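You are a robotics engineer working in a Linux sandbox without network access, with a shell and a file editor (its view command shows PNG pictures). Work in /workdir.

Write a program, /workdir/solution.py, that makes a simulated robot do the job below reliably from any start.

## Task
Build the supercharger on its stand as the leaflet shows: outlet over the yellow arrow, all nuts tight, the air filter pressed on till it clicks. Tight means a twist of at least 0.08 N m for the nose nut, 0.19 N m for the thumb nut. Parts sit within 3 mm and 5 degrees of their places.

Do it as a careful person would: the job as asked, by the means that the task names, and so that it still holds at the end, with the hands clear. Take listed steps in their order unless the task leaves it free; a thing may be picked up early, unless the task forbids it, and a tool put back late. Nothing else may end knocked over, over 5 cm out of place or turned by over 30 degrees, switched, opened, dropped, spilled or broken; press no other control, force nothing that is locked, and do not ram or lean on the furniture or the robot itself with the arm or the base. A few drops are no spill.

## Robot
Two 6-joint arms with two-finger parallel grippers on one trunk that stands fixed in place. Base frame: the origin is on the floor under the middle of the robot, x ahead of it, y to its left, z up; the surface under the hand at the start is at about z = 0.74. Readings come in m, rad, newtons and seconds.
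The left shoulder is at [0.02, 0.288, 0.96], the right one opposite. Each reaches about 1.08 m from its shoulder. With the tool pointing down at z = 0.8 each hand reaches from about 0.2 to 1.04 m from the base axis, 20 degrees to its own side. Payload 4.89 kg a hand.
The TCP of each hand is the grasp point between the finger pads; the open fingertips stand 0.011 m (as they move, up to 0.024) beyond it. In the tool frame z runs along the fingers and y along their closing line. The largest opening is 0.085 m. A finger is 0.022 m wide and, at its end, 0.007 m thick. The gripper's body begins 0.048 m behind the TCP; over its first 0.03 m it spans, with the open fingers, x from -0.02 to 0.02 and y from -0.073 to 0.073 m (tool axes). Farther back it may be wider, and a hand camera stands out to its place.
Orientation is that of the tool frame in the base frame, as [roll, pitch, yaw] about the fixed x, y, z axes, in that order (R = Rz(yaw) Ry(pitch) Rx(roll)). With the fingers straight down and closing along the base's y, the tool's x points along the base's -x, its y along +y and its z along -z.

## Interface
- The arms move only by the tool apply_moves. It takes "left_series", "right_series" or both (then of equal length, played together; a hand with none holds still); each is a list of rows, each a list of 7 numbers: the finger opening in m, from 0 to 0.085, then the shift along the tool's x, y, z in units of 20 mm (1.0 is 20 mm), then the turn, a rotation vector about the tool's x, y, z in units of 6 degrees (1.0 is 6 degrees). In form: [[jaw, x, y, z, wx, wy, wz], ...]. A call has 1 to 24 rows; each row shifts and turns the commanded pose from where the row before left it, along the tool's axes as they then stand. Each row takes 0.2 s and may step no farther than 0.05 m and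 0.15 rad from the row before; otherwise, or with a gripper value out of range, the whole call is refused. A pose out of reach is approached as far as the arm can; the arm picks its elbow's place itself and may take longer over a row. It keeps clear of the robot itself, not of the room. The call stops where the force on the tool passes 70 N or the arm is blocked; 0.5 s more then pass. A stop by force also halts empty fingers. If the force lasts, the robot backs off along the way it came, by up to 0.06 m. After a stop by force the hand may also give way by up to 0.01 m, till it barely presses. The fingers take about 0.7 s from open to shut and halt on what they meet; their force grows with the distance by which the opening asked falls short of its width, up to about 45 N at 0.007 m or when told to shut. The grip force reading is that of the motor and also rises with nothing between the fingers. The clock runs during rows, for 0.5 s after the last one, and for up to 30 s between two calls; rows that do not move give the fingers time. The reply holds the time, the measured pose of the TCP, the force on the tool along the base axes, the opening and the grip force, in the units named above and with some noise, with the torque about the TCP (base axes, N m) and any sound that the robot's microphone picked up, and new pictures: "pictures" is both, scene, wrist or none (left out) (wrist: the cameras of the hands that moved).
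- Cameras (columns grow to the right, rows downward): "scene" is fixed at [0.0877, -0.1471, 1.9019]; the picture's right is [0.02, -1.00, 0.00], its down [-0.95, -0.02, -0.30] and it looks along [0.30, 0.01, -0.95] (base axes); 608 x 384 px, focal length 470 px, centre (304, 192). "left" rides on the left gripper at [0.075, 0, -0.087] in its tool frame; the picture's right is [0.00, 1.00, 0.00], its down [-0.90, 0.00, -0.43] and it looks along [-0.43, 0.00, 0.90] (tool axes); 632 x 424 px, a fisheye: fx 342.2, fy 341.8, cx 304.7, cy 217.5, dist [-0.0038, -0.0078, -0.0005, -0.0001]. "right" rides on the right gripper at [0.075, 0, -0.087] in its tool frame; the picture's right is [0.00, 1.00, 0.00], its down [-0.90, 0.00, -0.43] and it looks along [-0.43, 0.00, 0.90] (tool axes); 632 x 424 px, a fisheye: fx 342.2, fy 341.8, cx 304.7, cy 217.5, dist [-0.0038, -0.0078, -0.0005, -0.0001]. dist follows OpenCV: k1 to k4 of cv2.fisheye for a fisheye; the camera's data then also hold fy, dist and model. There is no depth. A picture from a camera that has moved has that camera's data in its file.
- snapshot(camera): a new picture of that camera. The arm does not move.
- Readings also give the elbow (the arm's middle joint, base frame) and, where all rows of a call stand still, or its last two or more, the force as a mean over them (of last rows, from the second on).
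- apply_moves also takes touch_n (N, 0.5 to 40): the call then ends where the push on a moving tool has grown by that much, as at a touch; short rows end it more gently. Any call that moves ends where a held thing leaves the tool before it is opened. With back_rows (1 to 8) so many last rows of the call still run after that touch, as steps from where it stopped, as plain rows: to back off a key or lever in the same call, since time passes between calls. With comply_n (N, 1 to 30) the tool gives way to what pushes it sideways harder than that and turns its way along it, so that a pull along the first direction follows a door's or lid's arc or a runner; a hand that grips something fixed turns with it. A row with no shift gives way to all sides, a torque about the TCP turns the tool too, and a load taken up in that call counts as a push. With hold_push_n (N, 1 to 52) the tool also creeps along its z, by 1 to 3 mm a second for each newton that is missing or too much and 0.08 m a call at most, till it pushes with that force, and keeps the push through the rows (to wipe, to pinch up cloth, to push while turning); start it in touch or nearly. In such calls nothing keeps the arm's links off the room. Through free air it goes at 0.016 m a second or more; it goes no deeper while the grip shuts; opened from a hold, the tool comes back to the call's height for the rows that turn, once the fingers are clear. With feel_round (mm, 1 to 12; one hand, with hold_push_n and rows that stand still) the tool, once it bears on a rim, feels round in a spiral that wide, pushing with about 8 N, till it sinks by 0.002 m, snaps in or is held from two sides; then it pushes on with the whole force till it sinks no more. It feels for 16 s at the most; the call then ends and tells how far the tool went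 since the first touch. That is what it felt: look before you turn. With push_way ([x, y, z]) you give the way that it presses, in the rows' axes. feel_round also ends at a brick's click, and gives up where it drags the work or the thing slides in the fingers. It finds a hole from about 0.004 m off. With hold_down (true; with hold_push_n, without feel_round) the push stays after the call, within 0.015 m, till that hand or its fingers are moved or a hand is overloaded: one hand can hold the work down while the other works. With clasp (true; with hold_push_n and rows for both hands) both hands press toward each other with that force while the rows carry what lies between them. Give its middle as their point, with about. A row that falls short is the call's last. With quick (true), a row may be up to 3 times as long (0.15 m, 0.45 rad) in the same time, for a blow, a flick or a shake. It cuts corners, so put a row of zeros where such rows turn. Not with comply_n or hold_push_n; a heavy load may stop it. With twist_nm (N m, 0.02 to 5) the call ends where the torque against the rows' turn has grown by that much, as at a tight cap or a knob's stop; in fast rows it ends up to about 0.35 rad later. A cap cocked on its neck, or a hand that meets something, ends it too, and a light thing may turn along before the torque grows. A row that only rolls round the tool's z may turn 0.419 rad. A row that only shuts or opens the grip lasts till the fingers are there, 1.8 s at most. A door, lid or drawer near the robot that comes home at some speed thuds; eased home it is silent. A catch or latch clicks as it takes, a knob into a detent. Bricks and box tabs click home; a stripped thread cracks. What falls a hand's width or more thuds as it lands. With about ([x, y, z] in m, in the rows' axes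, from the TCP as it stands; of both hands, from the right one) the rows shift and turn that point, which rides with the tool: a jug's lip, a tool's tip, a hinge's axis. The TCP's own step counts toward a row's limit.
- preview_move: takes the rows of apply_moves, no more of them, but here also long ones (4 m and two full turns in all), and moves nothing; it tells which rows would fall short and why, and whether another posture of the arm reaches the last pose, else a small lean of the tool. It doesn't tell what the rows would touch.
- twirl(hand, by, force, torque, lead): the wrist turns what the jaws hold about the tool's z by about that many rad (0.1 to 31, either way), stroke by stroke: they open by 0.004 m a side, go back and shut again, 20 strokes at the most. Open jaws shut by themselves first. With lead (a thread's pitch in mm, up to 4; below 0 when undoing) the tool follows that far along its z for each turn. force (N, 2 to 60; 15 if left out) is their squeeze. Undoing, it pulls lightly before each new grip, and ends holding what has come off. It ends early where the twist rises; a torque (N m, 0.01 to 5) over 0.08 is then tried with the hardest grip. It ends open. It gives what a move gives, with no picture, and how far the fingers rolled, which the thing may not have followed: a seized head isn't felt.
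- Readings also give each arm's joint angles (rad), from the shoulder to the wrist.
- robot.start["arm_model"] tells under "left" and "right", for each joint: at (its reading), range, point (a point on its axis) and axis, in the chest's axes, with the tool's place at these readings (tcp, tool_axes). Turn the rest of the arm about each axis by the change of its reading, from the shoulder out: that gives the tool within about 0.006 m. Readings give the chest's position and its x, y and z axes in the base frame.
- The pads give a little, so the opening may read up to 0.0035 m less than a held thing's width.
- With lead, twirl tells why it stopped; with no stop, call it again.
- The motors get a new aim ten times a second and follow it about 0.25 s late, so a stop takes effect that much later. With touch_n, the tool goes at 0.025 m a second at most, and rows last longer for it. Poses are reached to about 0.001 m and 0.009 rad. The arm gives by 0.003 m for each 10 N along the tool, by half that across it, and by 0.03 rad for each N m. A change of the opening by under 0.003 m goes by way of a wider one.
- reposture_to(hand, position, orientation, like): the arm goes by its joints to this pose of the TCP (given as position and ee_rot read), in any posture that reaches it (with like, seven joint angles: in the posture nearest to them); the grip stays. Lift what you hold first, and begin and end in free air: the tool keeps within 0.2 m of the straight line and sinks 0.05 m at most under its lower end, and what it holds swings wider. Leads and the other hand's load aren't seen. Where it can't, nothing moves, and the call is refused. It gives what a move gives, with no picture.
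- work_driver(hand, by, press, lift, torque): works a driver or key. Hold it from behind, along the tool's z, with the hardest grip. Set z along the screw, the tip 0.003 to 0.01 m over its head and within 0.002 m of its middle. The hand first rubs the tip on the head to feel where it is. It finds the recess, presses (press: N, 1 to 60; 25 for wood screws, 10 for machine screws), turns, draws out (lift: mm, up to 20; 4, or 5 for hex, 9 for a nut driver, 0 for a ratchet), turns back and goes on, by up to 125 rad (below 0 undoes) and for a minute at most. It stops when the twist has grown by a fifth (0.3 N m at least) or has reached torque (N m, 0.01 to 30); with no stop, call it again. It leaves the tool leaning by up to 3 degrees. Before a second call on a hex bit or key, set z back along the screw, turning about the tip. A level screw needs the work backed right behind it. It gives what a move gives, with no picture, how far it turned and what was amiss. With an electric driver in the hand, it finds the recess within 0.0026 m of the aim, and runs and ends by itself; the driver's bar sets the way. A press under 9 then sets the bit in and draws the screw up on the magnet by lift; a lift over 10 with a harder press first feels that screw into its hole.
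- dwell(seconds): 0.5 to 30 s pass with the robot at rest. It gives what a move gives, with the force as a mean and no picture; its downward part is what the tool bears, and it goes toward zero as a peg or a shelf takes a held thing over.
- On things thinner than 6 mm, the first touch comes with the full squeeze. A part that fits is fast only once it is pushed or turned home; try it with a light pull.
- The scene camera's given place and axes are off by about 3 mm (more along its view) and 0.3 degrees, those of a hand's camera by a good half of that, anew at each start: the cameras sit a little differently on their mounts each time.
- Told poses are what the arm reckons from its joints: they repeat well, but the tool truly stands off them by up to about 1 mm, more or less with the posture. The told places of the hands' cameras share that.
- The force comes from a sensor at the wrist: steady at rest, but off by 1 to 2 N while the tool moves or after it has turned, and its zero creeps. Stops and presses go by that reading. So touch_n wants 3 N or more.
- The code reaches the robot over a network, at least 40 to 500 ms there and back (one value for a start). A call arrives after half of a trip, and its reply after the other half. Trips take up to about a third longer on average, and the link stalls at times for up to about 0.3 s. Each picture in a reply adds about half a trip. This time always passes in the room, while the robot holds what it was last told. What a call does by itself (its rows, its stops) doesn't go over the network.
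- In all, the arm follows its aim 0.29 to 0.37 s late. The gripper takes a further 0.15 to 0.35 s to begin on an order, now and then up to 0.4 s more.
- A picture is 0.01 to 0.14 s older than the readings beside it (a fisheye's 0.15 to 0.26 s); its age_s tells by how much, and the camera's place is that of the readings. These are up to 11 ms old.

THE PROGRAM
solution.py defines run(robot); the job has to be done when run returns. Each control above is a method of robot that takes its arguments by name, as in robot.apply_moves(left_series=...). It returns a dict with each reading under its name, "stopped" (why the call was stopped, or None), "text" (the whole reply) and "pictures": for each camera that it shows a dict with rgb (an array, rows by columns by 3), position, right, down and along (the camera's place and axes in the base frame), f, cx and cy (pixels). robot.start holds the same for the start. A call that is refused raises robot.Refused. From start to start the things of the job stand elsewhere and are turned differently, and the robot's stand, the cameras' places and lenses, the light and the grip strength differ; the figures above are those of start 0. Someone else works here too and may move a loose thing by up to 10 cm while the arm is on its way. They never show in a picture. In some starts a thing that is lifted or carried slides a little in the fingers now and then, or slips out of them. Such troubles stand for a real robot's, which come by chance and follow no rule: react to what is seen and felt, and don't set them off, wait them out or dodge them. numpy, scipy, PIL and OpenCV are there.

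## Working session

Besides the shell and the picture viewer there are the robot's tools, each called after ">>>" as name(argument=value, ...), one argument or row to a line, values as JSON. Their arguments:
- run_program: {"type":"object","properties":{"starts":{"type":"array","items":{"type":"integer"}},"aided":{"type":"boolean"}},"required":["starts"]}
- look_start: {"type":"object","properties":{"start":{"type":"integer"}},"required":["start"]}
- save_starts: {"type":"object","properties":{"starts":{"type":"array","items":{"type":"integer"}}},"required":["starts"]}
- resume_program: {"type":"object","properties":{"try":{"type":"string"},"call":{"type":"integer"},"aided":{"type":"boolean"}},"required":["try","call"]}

Start 0 reads:
time_s: 0.0
left_position: [0.6036, 0.1135, 1.044]
left_ee_rot: [3.141, 0.002, 3.14]
left_ft_force: [0.0, 0.0, 0.0]
left_ft_torque: [0.0, 0.0, 0.0]
left_opening: 0.0853
left_finger_force: 0.1
left_joint angles: [0.297, 0.3, 0.0, 1.477, 1.778, 1.571, 0.295]
left_elbow: [0.1778, 0.377, 1.3659]
right_position: [0.4491, -0.4042, 1.0928]
right_ee_rot: [-3.14, 0.002, 3.142]
right_ft_force: [0.0, 0.0, 0.0]
right_ft_torque: [0.0, 0.0, 0.0]
right_opening: 0.0853
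right_finger_force: 0.1
right_joint angles: [-0.309, -0.298, 0.0, 1.951, 1.653, 1.573, -0.309]
right_elbow: [-0.057, -0.375, 1.366]
chest position: [0.0, -0.0001, 0.9599]
chest axes: [[1.0, -0.0002, 0.0], [0.0002, 1.0, 0.0], [0.0, 0.0, 1.0]]
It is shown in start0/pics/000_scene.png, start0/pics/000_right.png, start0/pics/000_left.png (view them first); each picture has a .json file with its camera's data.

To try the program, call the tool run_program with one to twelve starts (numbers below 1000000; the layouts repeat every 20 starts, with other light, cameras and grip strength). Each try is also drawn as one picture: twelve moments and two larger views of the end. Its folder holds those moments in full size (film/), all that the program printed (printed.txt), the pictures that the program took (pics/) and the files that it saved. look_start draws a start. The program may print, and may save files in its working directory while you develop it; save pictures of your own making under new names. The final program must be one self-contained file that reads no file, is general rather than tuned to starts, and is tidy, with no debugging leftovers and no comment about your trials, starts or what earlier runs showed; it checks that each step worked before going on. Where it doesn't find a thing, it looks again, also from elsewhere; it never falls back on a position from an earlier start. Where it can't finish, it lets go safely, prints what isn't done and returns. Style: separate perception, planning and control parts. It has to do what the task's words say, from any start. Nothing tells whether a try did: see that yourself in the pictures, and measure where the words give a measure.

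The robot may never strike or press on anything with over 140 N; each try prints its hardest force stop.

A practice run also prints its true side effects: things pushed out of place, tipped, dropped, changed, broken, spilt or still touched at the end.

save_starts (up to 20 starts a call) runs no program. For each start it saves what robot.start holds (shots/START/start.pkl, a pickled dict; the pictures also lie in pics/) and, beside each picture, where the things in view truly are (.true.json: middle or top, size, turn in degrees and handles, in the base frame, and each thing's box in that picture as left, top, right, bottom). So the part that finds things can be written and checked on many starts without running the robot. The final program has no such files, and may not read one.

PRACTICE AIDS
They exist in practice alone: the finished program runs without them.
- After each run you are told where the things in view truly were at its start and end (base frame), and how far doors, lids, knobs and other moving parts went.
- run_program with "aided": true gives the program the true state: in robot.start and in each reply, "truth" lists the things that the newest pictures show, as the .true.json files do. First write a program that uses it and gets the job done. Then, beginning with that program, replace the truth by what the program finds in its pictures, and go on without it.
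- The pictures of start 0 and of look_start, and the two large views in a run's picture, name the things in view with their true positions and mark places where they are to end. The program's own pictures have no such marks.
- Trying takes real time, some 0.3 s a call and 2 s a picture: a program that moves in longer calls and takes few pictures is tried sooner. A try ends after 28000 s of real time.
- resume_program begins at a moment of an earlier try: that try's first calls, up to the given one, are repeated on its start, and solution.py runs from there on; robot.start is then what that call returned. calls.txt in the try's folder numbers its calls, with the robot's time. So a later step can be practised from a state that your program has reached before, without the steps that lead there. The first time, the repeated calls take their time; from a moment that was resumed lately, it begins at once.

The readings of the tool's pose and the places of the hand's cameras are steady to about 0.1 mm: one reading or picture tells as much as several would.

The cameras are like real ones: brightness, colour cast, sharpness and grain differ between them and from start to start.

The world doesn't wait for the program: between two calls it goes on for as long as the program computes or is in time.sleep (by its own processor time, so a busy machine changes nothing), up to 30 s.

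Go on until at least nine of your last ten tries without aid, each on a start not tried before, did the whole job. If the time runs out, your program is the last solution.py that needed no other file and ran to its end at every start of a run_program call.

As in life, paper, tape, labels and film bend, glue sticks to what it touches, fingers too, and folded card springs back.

```bash
cd /workdir; ls -laR . | head -50; cat start0/pics/*.json; nproc; free -g; python3 -c "import cv2, scipy, numpy; print(cv2.__version__, scipy.__version__, numpy.__version__)"
```

```text
.:
total 16
drwxr-xr-x  4 agent agent 4096 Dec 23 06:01 .
drwxr-xr-x 22 root  root  4096 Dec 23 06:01 ..
drwxr-xr-x  2 agent agent 4096 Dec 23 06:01 pics
drwxr-xr-x  3 agent agent 4096 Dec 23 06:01 start0

./pics:
total 8
drwxr-xr-x 2 agent agent 4096 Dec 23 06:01 .
drwxr-xr-x 4 agent agent 4096 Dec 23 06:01 ..

./start0:
total 12
drwxr-xr-x 3 agent agent 4096 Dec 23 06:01 .
drwxr-xr-x 4 agent agent 4096 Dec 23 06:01 ..
drwxr-xr-x 2 agent agent 4096 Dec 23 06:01 pics

./start0/pics:
total 1288
drwxr-xr-x 2 agent agent   4096 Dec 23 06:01 .
drwxr-xr-x 3 agent agent   4096 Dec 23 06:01 ..
-rw-r--r-- 1 agent agent    275 Jan  1  1970 000_left.json
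-rw-r--r-- 1 agent agent 461731 Jan  1  1970 000_left.png
-rw-r--r-- 1 agent agent    277 Jan  1  1970 000_right.json
-rw-r--r-- 1 agent agent 455757 Jan  1  1970 000_right.png
-rw-r--r-- 1 agent agent    197 Jan  1  1970 000_scene.json
-rw-r--r-- 1 agent agent 376425 Jan  1  1970 000_scene.png
{"position": [0.5284, 0.1138, 1.1316], "right": [0.0026, 1.0, 0.0003], "down": [0.9022, -0.0024, 0.4313], "along": [0.4313, -0.0008, -0.9022], "f": 342.2, "cx": 304.7, "cy": 217.5, "fy": 341.8, "dist": [-0.0038, -0.0078, -0.0005, -0.0001], "model": "fisheye", "age_s": 0.243}{"position": [0.3734, -0.4037, 1.1809], "right": [0.0016, 1.0, -0.0017], "down": [0.9025, -0.0007, 0.4307], "along": [0.4307, -0.0023, -0.9025], "f": 342.2, "cx": 304.7, "cy": 217.5, "fy": 341.8, "dist": [-0.0038, -0.0078, -0.0005, -0.0001], "model": "fisheye", "age_s": 0.171}{"position": [0.0877, -0.1471, 1.9019], "right": [0.022, -0.9998, 0.0], "down": [-0.9535, -0.021, -0.3006], "along": [0.3005, 0.0066, -0.9537], "f": 470.5, "cx": 304.0, "cy": 192.0, "age_s": 0.107}2
               total        used        free      shared  buff/cache   available
Mem:               3           0           3           0           0           3
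Swap:              0           0           0
4.12.0 1.16.1 2.3.5
```

View /workdir/start0/pics/000_scene.png

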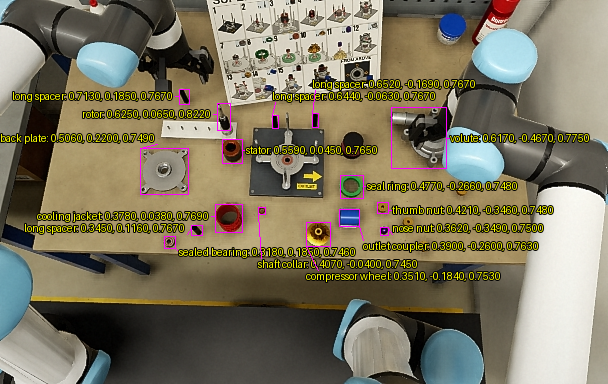

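View /workdir/start0/pics/000_left.png

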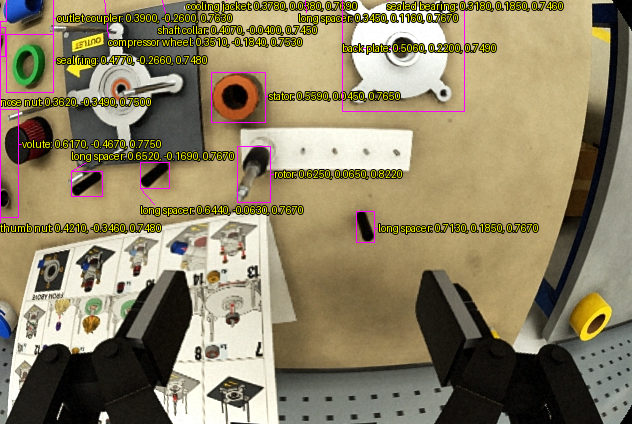

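View /workdir/start0/pics/000_right.png

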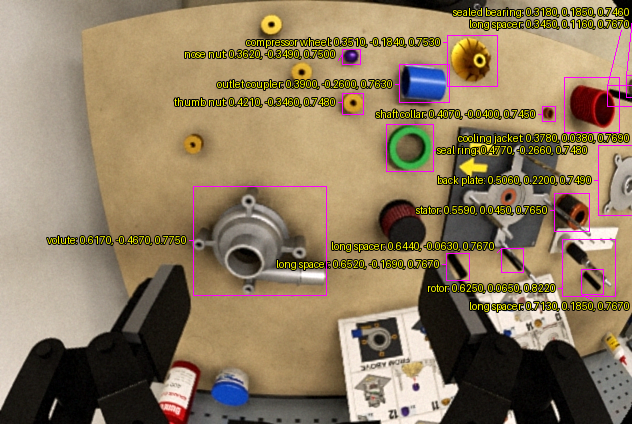

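>>> save_starts(
  starts=[0,1,2,3,4,5,6,7,8,9,10,11,12,13,14,15,16,17,18,19],
)

```text
shots/0: start.pkl, pics/000_scene.true.json, pics/000_right.true.json, pics/000_left.true.json
shots/1: start.pkl, pics/000_scene.true.json, pics/000_right.true.json, pics/000_left.true.json
shots/2: start.pkl, pics/000_scene.true.json, pics/000_right.true.json, pics/000_left.true.json
shots/3: start.pkl, pics/000_scene.true.json, pics/000_right.true.json, pics/000_left.true.json
shots/4: start.pkl, pics/000_scene.true.json, pics/000_right.true.json, pics/000_left.true.json
shots/5: start.pkl, pics/000_scene.true.json, pics/000_right.true.json, pics/000_left.true.json
shots/6: start.pkl, pics/000_scene.true.json, pics/000_right.true.json, pics/000_left.true.json
shots/7: start.pkl, pics/000_scene.true.json, pics/000_right.true.json, pics/000_left.true.json
shots/8: start.pkl, pics/000_scene.true.json, pics/000_right.true.json, pics/000_left.true.json
shots/9: start.pkl, pics/000_scene.true.json, pics/000_right.true.json, pics/000_left.true.json
shots/10: start.pkl, pics/000_scene.true.json, pics/000_right.true.json, pics/000_left.true.json
shots/11: start.pkl, pics/000_scene.true.json, pics/000_right.true.json, pics/000_left.true.json
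shots/12: start.pkl, pics/000_scene.true.json, pics/000_right.true.json, pics/000_left.true.json
shots/13: start.pkl, pics/000_scene.true.json, pics/000_right.true.json, pics/000_left.true.json
shots/14: start.pkl, pics/000_scene.true.json, pics/000_right.true.json, pics/000_left.true.json
shots/15: start.pkl, pics/000_scene.true.json, pics/000_right.true.json, pics/000_left.true.json
shots/16: start.pkl, pics/000_scene.true.json, pics/000_right.true.json, pics/000_left.true.json
shots/17: start.pkl, pics/000_scene.true.json, pics/000_right.true.json, pics/000_left.true.json
shots/18: start.pkl, pics/000_scene.true.json, pics/000_right.true.json, pics/000_left.true.json
shots/19: start.pkl, pics/000_scene.true.json, pics/000_right.true.json, pics/000_left.true.json
```

```bash
cd /workdir; ls -R shots/0; python3 -c "
import json
for c in ['scene','left','right']:
    d=json.load(open(f'shots/0/pics/000_{c}.true.json'))
    print(c, type(d))
    for t in (d if isinstance(d,list) else d.items()): print(t)
"; python3 -c "
import pickle
s=pickle.load(open('shots/0/start.pkl','rb'))
for k,v in s.items():
    if k=='pictures':
        for c,p in v.items(): print(c,{a:(b if a!='rgb' else b.shape) for a,b in p.items()})
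    else: print(k,v)
"
```

```text
shots/0:
pics
start.pkl

shots/0/pics:
000_left.json
000_left.png
000_left.true.json
000_right.json
000_right.png
000_right.true.json
000_scene.json
000_scene.png
000_scene.true.json
scene <class 'dict'>
('time_s', 0.0)
('things', [{'name': 'rotor', 'centre': [0.625, 0.065, 0.822], 'size': [0.024, 0.024, 0.144], 'yaw': -90.0, 'tilt': 0, 'foot_top_z': [0.75, 0.894], 'box': [217, 103, 230, 130]}, {'name': 'stator', 'centre': [0.559, 0.045, 0.765], 'size': [0.048, 0.048, 0.05], 'yaw': -83.0, 'tilt': 0, 'foot_top_z': [0.74, 0.79], 'box': [222, 139, 242, 163]}, {'name': 'cooling jacket', 'centre': [0.378, 0.038, 0.769], 'size': [0.058, 0.058, 0.058], 'yaw': -128.0, 'tilt': 0, 'foot_top_z': [0.74, 0.798], 'box': [215, 204, 242, 232]}, {'name': 'long spacer', 'centre': [0.345, 0.116, 0.767], 'size': [0.014, 0.014, 0.055], 'yaw': -9.0, 'tilt': 0, 'foot_top_z': [0.74, 0.795], 'box': [191, 225, 202, 235]}, {'name': 'long spacer', 'centre': [0.644, -0.063, 0.767], 'size': [0.014, 0.014, 0.055], 'yaw': 67.0, 'tilt': 0, 'foot_top_z': [0.74, 0.795], 'box': [272, 115, 278, 128]}, {'name': 'long spacer', 'centre': [0.713, 0.185, 0.767], 'size': [0.014, 0.014, 0.055], 'yaw': 77.0, 'tilt': 0, 'foot_top_z': [0.74, 0.795], 'box': [179, 89, 189, 104]}, {'name': 'long spacer', 'centre': [0.652, -0.169, 0.767], 'size': [0.014, 0.014, 0.055], 'yaw': -32.0, 'tilt': 0, 'foot_top_z': [0.74, 0.795], 'box': [312, 113, 318, 127]}, {'name': 'back plate', 'centre': [0.506, 0.22, 0.749], 'size': [0.162, 0.162, 0.018], 'yaw': -40.0, 'tilt': 0, 'foot_top_z': [0.74, 0.758], 'box': [140, 148, 188, 194]}, {'name': 'sealed bearing', 'centre': [0.318, 0.185, 0.746], 'size': [0.026, 0.026, 0.012], 'yaw': -165.0, 'tilt': 0, 'foot_top_z': [0.74, 0.752], 'box': [164, 236, 175, 248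]}, {'name': 'seal ring', 'centre': [0.477, -0.266, 0.748], 'size': [0.058, 0.058, 0.016], 'yaw': 110.0, 'tilt': 0, 'foot_top_z': [0.74, 0.756], 'box': [340, 175, 363, 198]}, {'name': 'shaft collar', 'centre': [0.407, -0.04, 0.745], 'size': [0.017, 0.017, 0.01], 'yaw': 133.0, 'tilt': 0, 'foot_top_z': [0.74, 0.75], 'box': [258, 207, 265, 214]}, {'name': 'compressor wheel', 'centre': [0.351, -0.184, 0.753], 'size': [0.06, 0.06, 0.026], 'yaw': 76.0, 'tilt': 0, 'foot_top_z': [0.74, 0.766], 'box': [306, 222, 330, 246]}, {'name': 'volute', 'centre': [0.617, -0.467, 0.775], 'size': [0.191, 0.16, 0.07], 'yaw': 86.0, 'tilt': 0, 'foot_top_z': [0.74, 0.81], 'box': [391, 107, 446, 168]}, {'name': 'outlet coupler', 'centre': [0.39, -0.26, 0.763], 'size': [0.041, 0.041, 0.046], 'yaw': 90.0, 'tilt': 90, 'foot_top_z': [0.743, 0.784], 'box': [339, 209, 359, 226]}, {'name': 'nose nut', 'centre': [0.362, -0.349, 0.75], 'size': [0.018, 0.018, 0.02], 'yaw': 134.0, 'tilt': 0, 'foot_top_z': [0.74, 0.76], 'box': [380, 227, 388, 235]}, {'name': 'thumb nut', 'centre': [0.421, -0.346, 0.748], 'size': [0.025, 0.025, 0.017], 'yaw': -38.0, 'tilt': 0, 'foot_top_z': [0.74, 0.757], 'box': [377, 202, 388, 213]}])
left <class 'dict'>
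('time_s', 0.0)
('things', [{'name': 'rotor', 'centre': [0.625, 0.065, 0.822], 'size': [0.024, 0.024, 0.144], 'yaw': -90.0, 'tilt': 0, 'foot_top_z': [0.75, 0.894], 'box': [237, 146, 270, 202]}, {'name': 'stator', 'centre': [0.559, 0.045, 0.765], 'size': [0.048, 0.048, 0.05], 'yaw': -83.0, 'tilt': 0, 'foot_top_z': [0.74, 0.79], 'box': [211, 72, 265, 122]}, {'name': 'cooling jacket', 'centre': [0.378, 0.038, 0.769], 'size': [0.058, 0.058, 0.058], 'yaw': -128.0, 'tilt': 0, 'foot_top_z': [0.74, 0.798], 'box': [186, -100, 266, -28]}, {'name': 'long spacer', 'centre': [0.345, 0.116, 0.767], 'size': [0.014, 0.014, 0.055], 'yaw': -9.0, 'tilt': 0, 'foot_top_z': [0.74, 0.795], 'box': [298, -108, 315, -78]}, {'name': 'long spacer', 'centre': [0.644, -0.063, 0.767], 'size': [0.014, 0.014, 0.055], 'yaw': 67.0, 'tilt': 0, 'foot_top_z': [0.74, 0.795], 'box': [140, 162, 169, 188]}, {'name': 'long spacer', 'centre': [0.713, 0.185, 0.767], 'size': [0.014, 0.014, 0.055], 'yaw': 77.0, 'tilt': 0, 'foot_top_z': [0.74, 0.795], 'box': [356, 211, 374, 242]}, {'name': 'long spacer', 'centre': [0.652, -0.169, 0.767], 'size': [0.014, 0.014, 0.055], 'yaw': -32.0, 'tilt': 0, 'foot_top_z': [0.74, 0.795], 'box': [71, 171, 102, 196]}, {'name': 'back plate', 'centre': [0.506, 0.22, 0.749], 'size': [0.162, 0.162, 0.018], 'yaw': -40.0, 'tilt': 0, 'foot_top_z': [0.74, 0.758], 'box': [342, -10, 464, 111]}, {'name': 'sealed bearing', 'centre': [0.318, 0.185, 0.746], 'size': [0.026, 0.026, 0.012], 'yaw': -165.0, 'tilt': 0, 'foot_top_z': [0.74, 0.752], 'box': [354, -112, 383, -88]}, {'name': 'seal ring', 'centre': [0.477, -0.266, 0.748], 'size': [0.058, 0.058, 0.016], 'yaw': 110.0, 'tilt': 0, 'foot_top_z': [0.74, 0.756], 'box': [6, 34, 53, 92]}, {'name': 'shaft collar', 'centre': [0.407, -0.04, 0.745], 'size':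 [0.017, 0.017, 0.01], 'yaw': 133.0, 'tilt': 0, 'foot_top_z': [0.74, 0.75], 'box': [158, -36, 179, -16]}, {'name': 'compressor wheel', 'centre': [0.351, -0.184, 0.753], 'size': [0.06, 0.06, 0.026], 'yaw': 76.0, 'tilt': 0, 'foot_top_z': [0.74, 0.766], 'box': [37, -68, 104, -2]}, {'name': 'volute', 'centre': [0.617, -0.467, 0.775], 'size': [0.191, 0.16, 0.07], 'yaw': 86.0, 'tilt': 0, 'foot_top_z': [0.74, 0.81], 'box': [-62, 109, 18, 217]}, {'name': 'outlet coupler', 'centre': [0.39, -0.26, 0.763], 'size': [0.041, 0.041, 0.046], 'yaw': 90.0, 'tilt': 90, 'foot_top_z': [0.743, 0.784], 'box': [-7, -23, 53, 34]}, {'name': 'nose nut', 'centre': [0.362, -0.349, 0.75], 'size': [0.018, 0.018, 0.02], 'yaw': 134.0, 'tilt': 0, 'foot_top_z': [0.74, 0.76], 'box': [-18, -6, 6, 21]}, {'name': 'thumb nut', 'centre': [0.421, -0.346, 0.748], 'size': [0.025, 0.025, 0.017], 'yaw': -38.0, 'tilt': 0, 'foot_top_z': [0.74, 0.757], 'box': [-18, 27, 5, 56]}])
right <class 'dict'>
('time_s', 0.0)
('things', [{'name': 'rotor', 'centre': [0.625, 0.065, 0.822], 'size': [0.024, 0.024, 0.144], 'yaw': -90.0, 'tilt': 0, 'foot_top_z': [0.75, 0.894], 'box': [562, 239, 615, 296]}, {'name': 'stator', 'centre': [0.559, 0.045, 0.765], 'size': [0.048, 0.048, 0.05], 'yaw': -83.0, 'tilt': 0, 'foot_top_z': [0.74, 0.79], 'box': [554, 193, 589, 231]}, {'name': 'cooling jacket', 'centre': [0.378, 0.038, 0.769], 'size': [0.058, 0.058, 0.058], 'yaw': -128.0, 'tilt': 0, 'foot_top_z': [0.74, 0.798], 'box': [564, 77, 619, 132]}, {'name': 'long spacer', 'centre': [0.345, 0.116, 0.767], 'size': [0.014, 0.014, 0.055], 'yaw': -9.0, 'tilt': 0, 'foot_top_z': [0.74, 0.795], 'box': [607, 85, 636, 106]}, {'name': 'long spacer', 'centre': [0.644, -0.063, 0.767], 'size': [0.014, 0.014, 0.055], 'yaw': 67.0, 'tilt': 0, 'foot_top_z': [0.74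, 0.795], 'box': [501, 248, 523, 272]}, {'name': 'long spacer', 'centre': [0.713, 0.185, 0.767], 'size': [0.014, 0.014, 0.055], 'yaw': 77.0, 'tilt': 0, 'foot_top_z': [0.74, 0.795], 'box': [581, 269, 603, 294]}, {'name': 'long spacer', 'centre': [0.652, -0.169, 0.767], 'size': [0.014, 0.014, 0.055], 'yaw': -32.0, 'tilt': 0, 'foot_top_z': [0.74, 0.795], 'box': [446, 253, 469, 280]}, {'name': 'back plate', 'centre': [0.506, 0.22, 0.749], 'size': [0.162, 0.162, 0.018], 'yaw': -40.0, 'tilt': 0, 'foot_top_z': [0.74, 0.758], 'box': [598, 145, 649, 215]}, {'name': 'sealed bearing', 'centre': [0.318, 0.185, 0.746], 'size': [0.026, 0.026, 0.012], 'yaw': -165.0, 'tilt': 0, 'foot_top_z': [0.74, 0.752], 'box': [626, 75, 642, 97]}, {'name': 'seal ring', 'centre': [0.477, -0.266, 0.748], 'size': [0.058, 0.058, 0.016], 'yaw': 110.0, 'tilt': 0, 'foot_top_z': [0.74, 0.756], 'box': [386, 124, 433, 171]}, {'name': 'shaft collar', 'centre': [0.407, -0.04, 0.745], 'size': [0.017, 0.017, 0.01], 'yaw': 133.0, 'tilt': 0, 'foot_top_z': [0.74, 0.75], 'box': [542, 106, 555, 121]}, {'name': 'compressor wheel', 'centre': [0.351, -0.184, 0.753], 'size': [0.06, 0.06, 0.026], 'yaw': 76.0, 'tilt': 0, 'foot_top_z': [0.74, 0.766], 'box': [447, 35, 497, 86]}, {'name': 'volute', 'centre': [0.617, -0.467, 0.775], 'size': [0.191, 0.16, 0.07], 'yaw': 86.0, 'tilt': 0, 'foot_top_z': [0.74, 0.81], 'box': [193, 186, 326, 295]}, {'name': 'outlet coupler', 'centre': [0.39, -0.26, 0.763], 'size': [0.041, 0.041, 0.046], 'yaw': 90.0, 'tilt': 90, 'foot_top_z': [0.743, 0.784], 'box': [399, 64, 449, 102]}, {'name': 'nose nut', 'centre': [0.362, -0.349, 0.75], 'size': [0.018, 0.018, 0.02], 'yaw': 134.0, 'tilt': 0, 'foot_top_z': [0.74, 0.76], 'box': [342, 49, 360, 64]}, {'name': 'thumb nut', 'centre': [0.421, -0.346, 0.748],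 'size': [0.025, 0.025, 0.017], 'yaw': -38.0, 'tilt': 0, 'foot_top_z': [0.74, 0.757], 'box': [342, 93, 363, 114]}])
stopped None
text time_s: 0.0
left_position: [0.6036, 0.1135, 1.044]
left_ee_rot: [3.141, 0.002, 3.14]
left_ft_force: [0.0, 0.0, 0.0]
left_ft_torque: [0.0, 0.0, 0.0]
left_opening: 0.0853
left_finger_force: 0.1
left_joint angles: [0.297, 0.3, 0.0, 1.477, 1.778, 1.571, 0.295]
left_elbow: [0.1778, 0.377, 1.3659]
right_position: [0.4491, -0.4042, 1.0928]
right_ee_rot: [-3.14, 0.002, 3.142]
right_ft_force: [0.0, 0.0, 0.0]
right_ft_torque: [0.0, 0.0, 0.0]
right_opening: 0.0853
right_finger_force: 0.1
right_joint angles: [-0.309, -0.298, 0.0, 1.951, 1.653, 1.573, -0.309]
right_elbow: [-0.057, -0.375, 1.366]
chest position: [0.0, -0.0001, 0.9599]
chest axes: [[1.0, -0.0002, 0.0], [0.0002, 1.0, 0.0], [0.0, 0.0, 1.0]]
time_s 0.0
left_position [0.6036, 0.1135, 1.044]
left_ee_rot [3.141, 0.002, 3.14]
left_ft_force [0.0, 0.0, 0.0]
left_ft_torque [0.0, 0.0, 0.0]
left_opening 0.0853
left_finger_force 0.1
left_joint angles [0.297, 0.3, 0.0, 1.477, 1.778, 1.571, 0.295]
left_elbow [0.1778, 0.377, 1.3659]
right_position [0.4491, -0.4042, 1.0928]
right_ee_rot [-3.14, 0.002, 3.142]
right_ft_force [0.0, 0.0, 0.0]
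right_ft_torque [0.0, 0.0, 0.0]
right_opening 0.0853
right_finger_force 0.1
right_joint angles [-0.309, -0.298, 0.0, 1.951, 1.653, 1.573, -0.309]
right_elbow [-0.057, -0.375, 1.366]
chest position [0.0, -0.0001, 0.9599]
chest axes [[1.0, -0.0002, 0.0], [0.0002, 1.0, 0.0], [0.0, 0.0, 1.0]]
scene {'position': array([ 0.0877, -0.1471,  1.9019]), 'right': array([ 0.022 , -0.9998,  0.    ]), 'down': array([-0.9535, -0.021 , -0.3006]), 'along': array([ 0.3005,  0.0066, -0.9537]), 'f': 470.5, 'cx': 304.0, 'cy': 192.0, 'age_s': 0.107, 'rgb': (384, 608, 3)}
right {'position': array([ 0.3734, -0.4037,  1.1809]), 'right': array([ 0.0016,  1.    , -0.0017]), 'down': array([ 9.025e-01, -7.000e-04,  4.307e-01]), 'along': array([ 0.4307, -0.0023, -0.9025]), 'f': 342.2, 'cx': 304.7, 'cy': 217.5, 'fy': 341.8, 'dist': array([-0.0038, -0.0078, -0.0005, -0.0001]), 'model': 'fisheye', 'age_s': 0.171, 'rgb': (424, 632, 3)}
left {'position': array([0.5284, 0.1138, 1.1316]), 'right': array([2.6e-03, 1.0e+00, 3.0e-04]), 'down': array([ 0.9022, -0.0024,  0.4313]), 'along': array([ 4.313e-01, -8.000e-04, -9.022e-01]), 'f': 342.2, 'cx': 304.7, 'cy': 217.5, 'fy': 341.8, 'dist': array([-0.0038, -0.0078, -0.0005, -0.0001]), 'model': 'fisheye', 'age_s': 0.243, 'rgb': (424, 632, 3)}
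arm_model {'left': {'at': [0.29706, 0.2995, 0.0, 1.47725, 1.77814, 1.57132, 0.29548], 'range': [[-2.96706, 2.96706], [-1.65806, 1.95477], [0.0, 0.0], [0.03491, 2.86234], [-1.15192, 4.76475], [-2.96706, 2.96706], [-3.05433, 3.05433]], 'point': [[0.06, 0.42, 0.0], [0.0196, 0.288, 0.0], [0.0196, 0.288, 0.0], [0.1779, 0.3766, 0.4061], [0.5448, 0.2643, 0.3259], [0.5076, 0.1429, 0.3259], [0.6034, 0.1136, 0.2261]], 'axis': [[0.0, 0.0, -1.0], [0.2926, 0.9562, 0.0], [0.0, 0.0, 0.0], [0.2926, 0.9562, 0.0], [-0.2926, -0.9562, 0.0], [0.9562, -0.2926, 0.0014], [-0.0015, 0.0, 1.0]], 'slides': [False, False, False, False, False, False, False], 'tcp': [0.6036, 0.1136, 0.084], 'tool_axes': [[-1.0, 0.0015, -0.0015], [0.0015, 1.0, 0.0], [0.0015, 0.0, -1.0]]}, 'right': {'at': [-0.3098, -0.29932, 0.0, 1.95041, 1.65283, 1.57237, -0.30962], 'range': [[-2.96706, 2.96706], [-1.65806, 1.95477], [0.0, 0.0], [0.03491, 2.86234], [-1.15192, 4.76475], [-2.96706, 2.96706], [-3.05433, 3.05433]], 'point': [[0.06, -0.42, 0.0], [0.1021, -0.2886, 0.0], [0.1021, -0.2886, 0.0], [-0.0572, -0.3751, 0.4061], [0.3149, -0.4942, 0.3746], [0.3536, -0.3733, 0.3746], [0.449, -0.404, 0.2748]], 'axis': [[0.0, 0.0, 1.0], [0.3048, 0.9524, 0.0], [0.0, 0.0, 0.0], [0.3048, 0.9524, 0.0], [-0.3048, -0.9524, 0.0], [-0.9524, 0.3048, -0.0016], [0.0011, -0.002, -1.0]], 'slides': [False, False, False, False, False, False, False], 'tcp': [0.4491, -0.4043, 0.1328], 'tool_axes': [[-1.0, 0.0001, -0.0011], [0.0001, 1.0, -0.002], [0.0011, -0.002, -1.0]]}}
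```

```bash
cd /workdir; mkdir -p tmp; python3 -c "
import cv2,numpy as np
for c in ['scene','left','right']:
    im=cv2.imread(f'shots/0/pics/000_{c}.png')
    cv2.imwrite(f'tmp/{c}.png',cv2.resize(im,None,fx=2.5,fy=2.5,interpolation=cv2.INTER_CUBIC))
"
```

```text
(no output)
```

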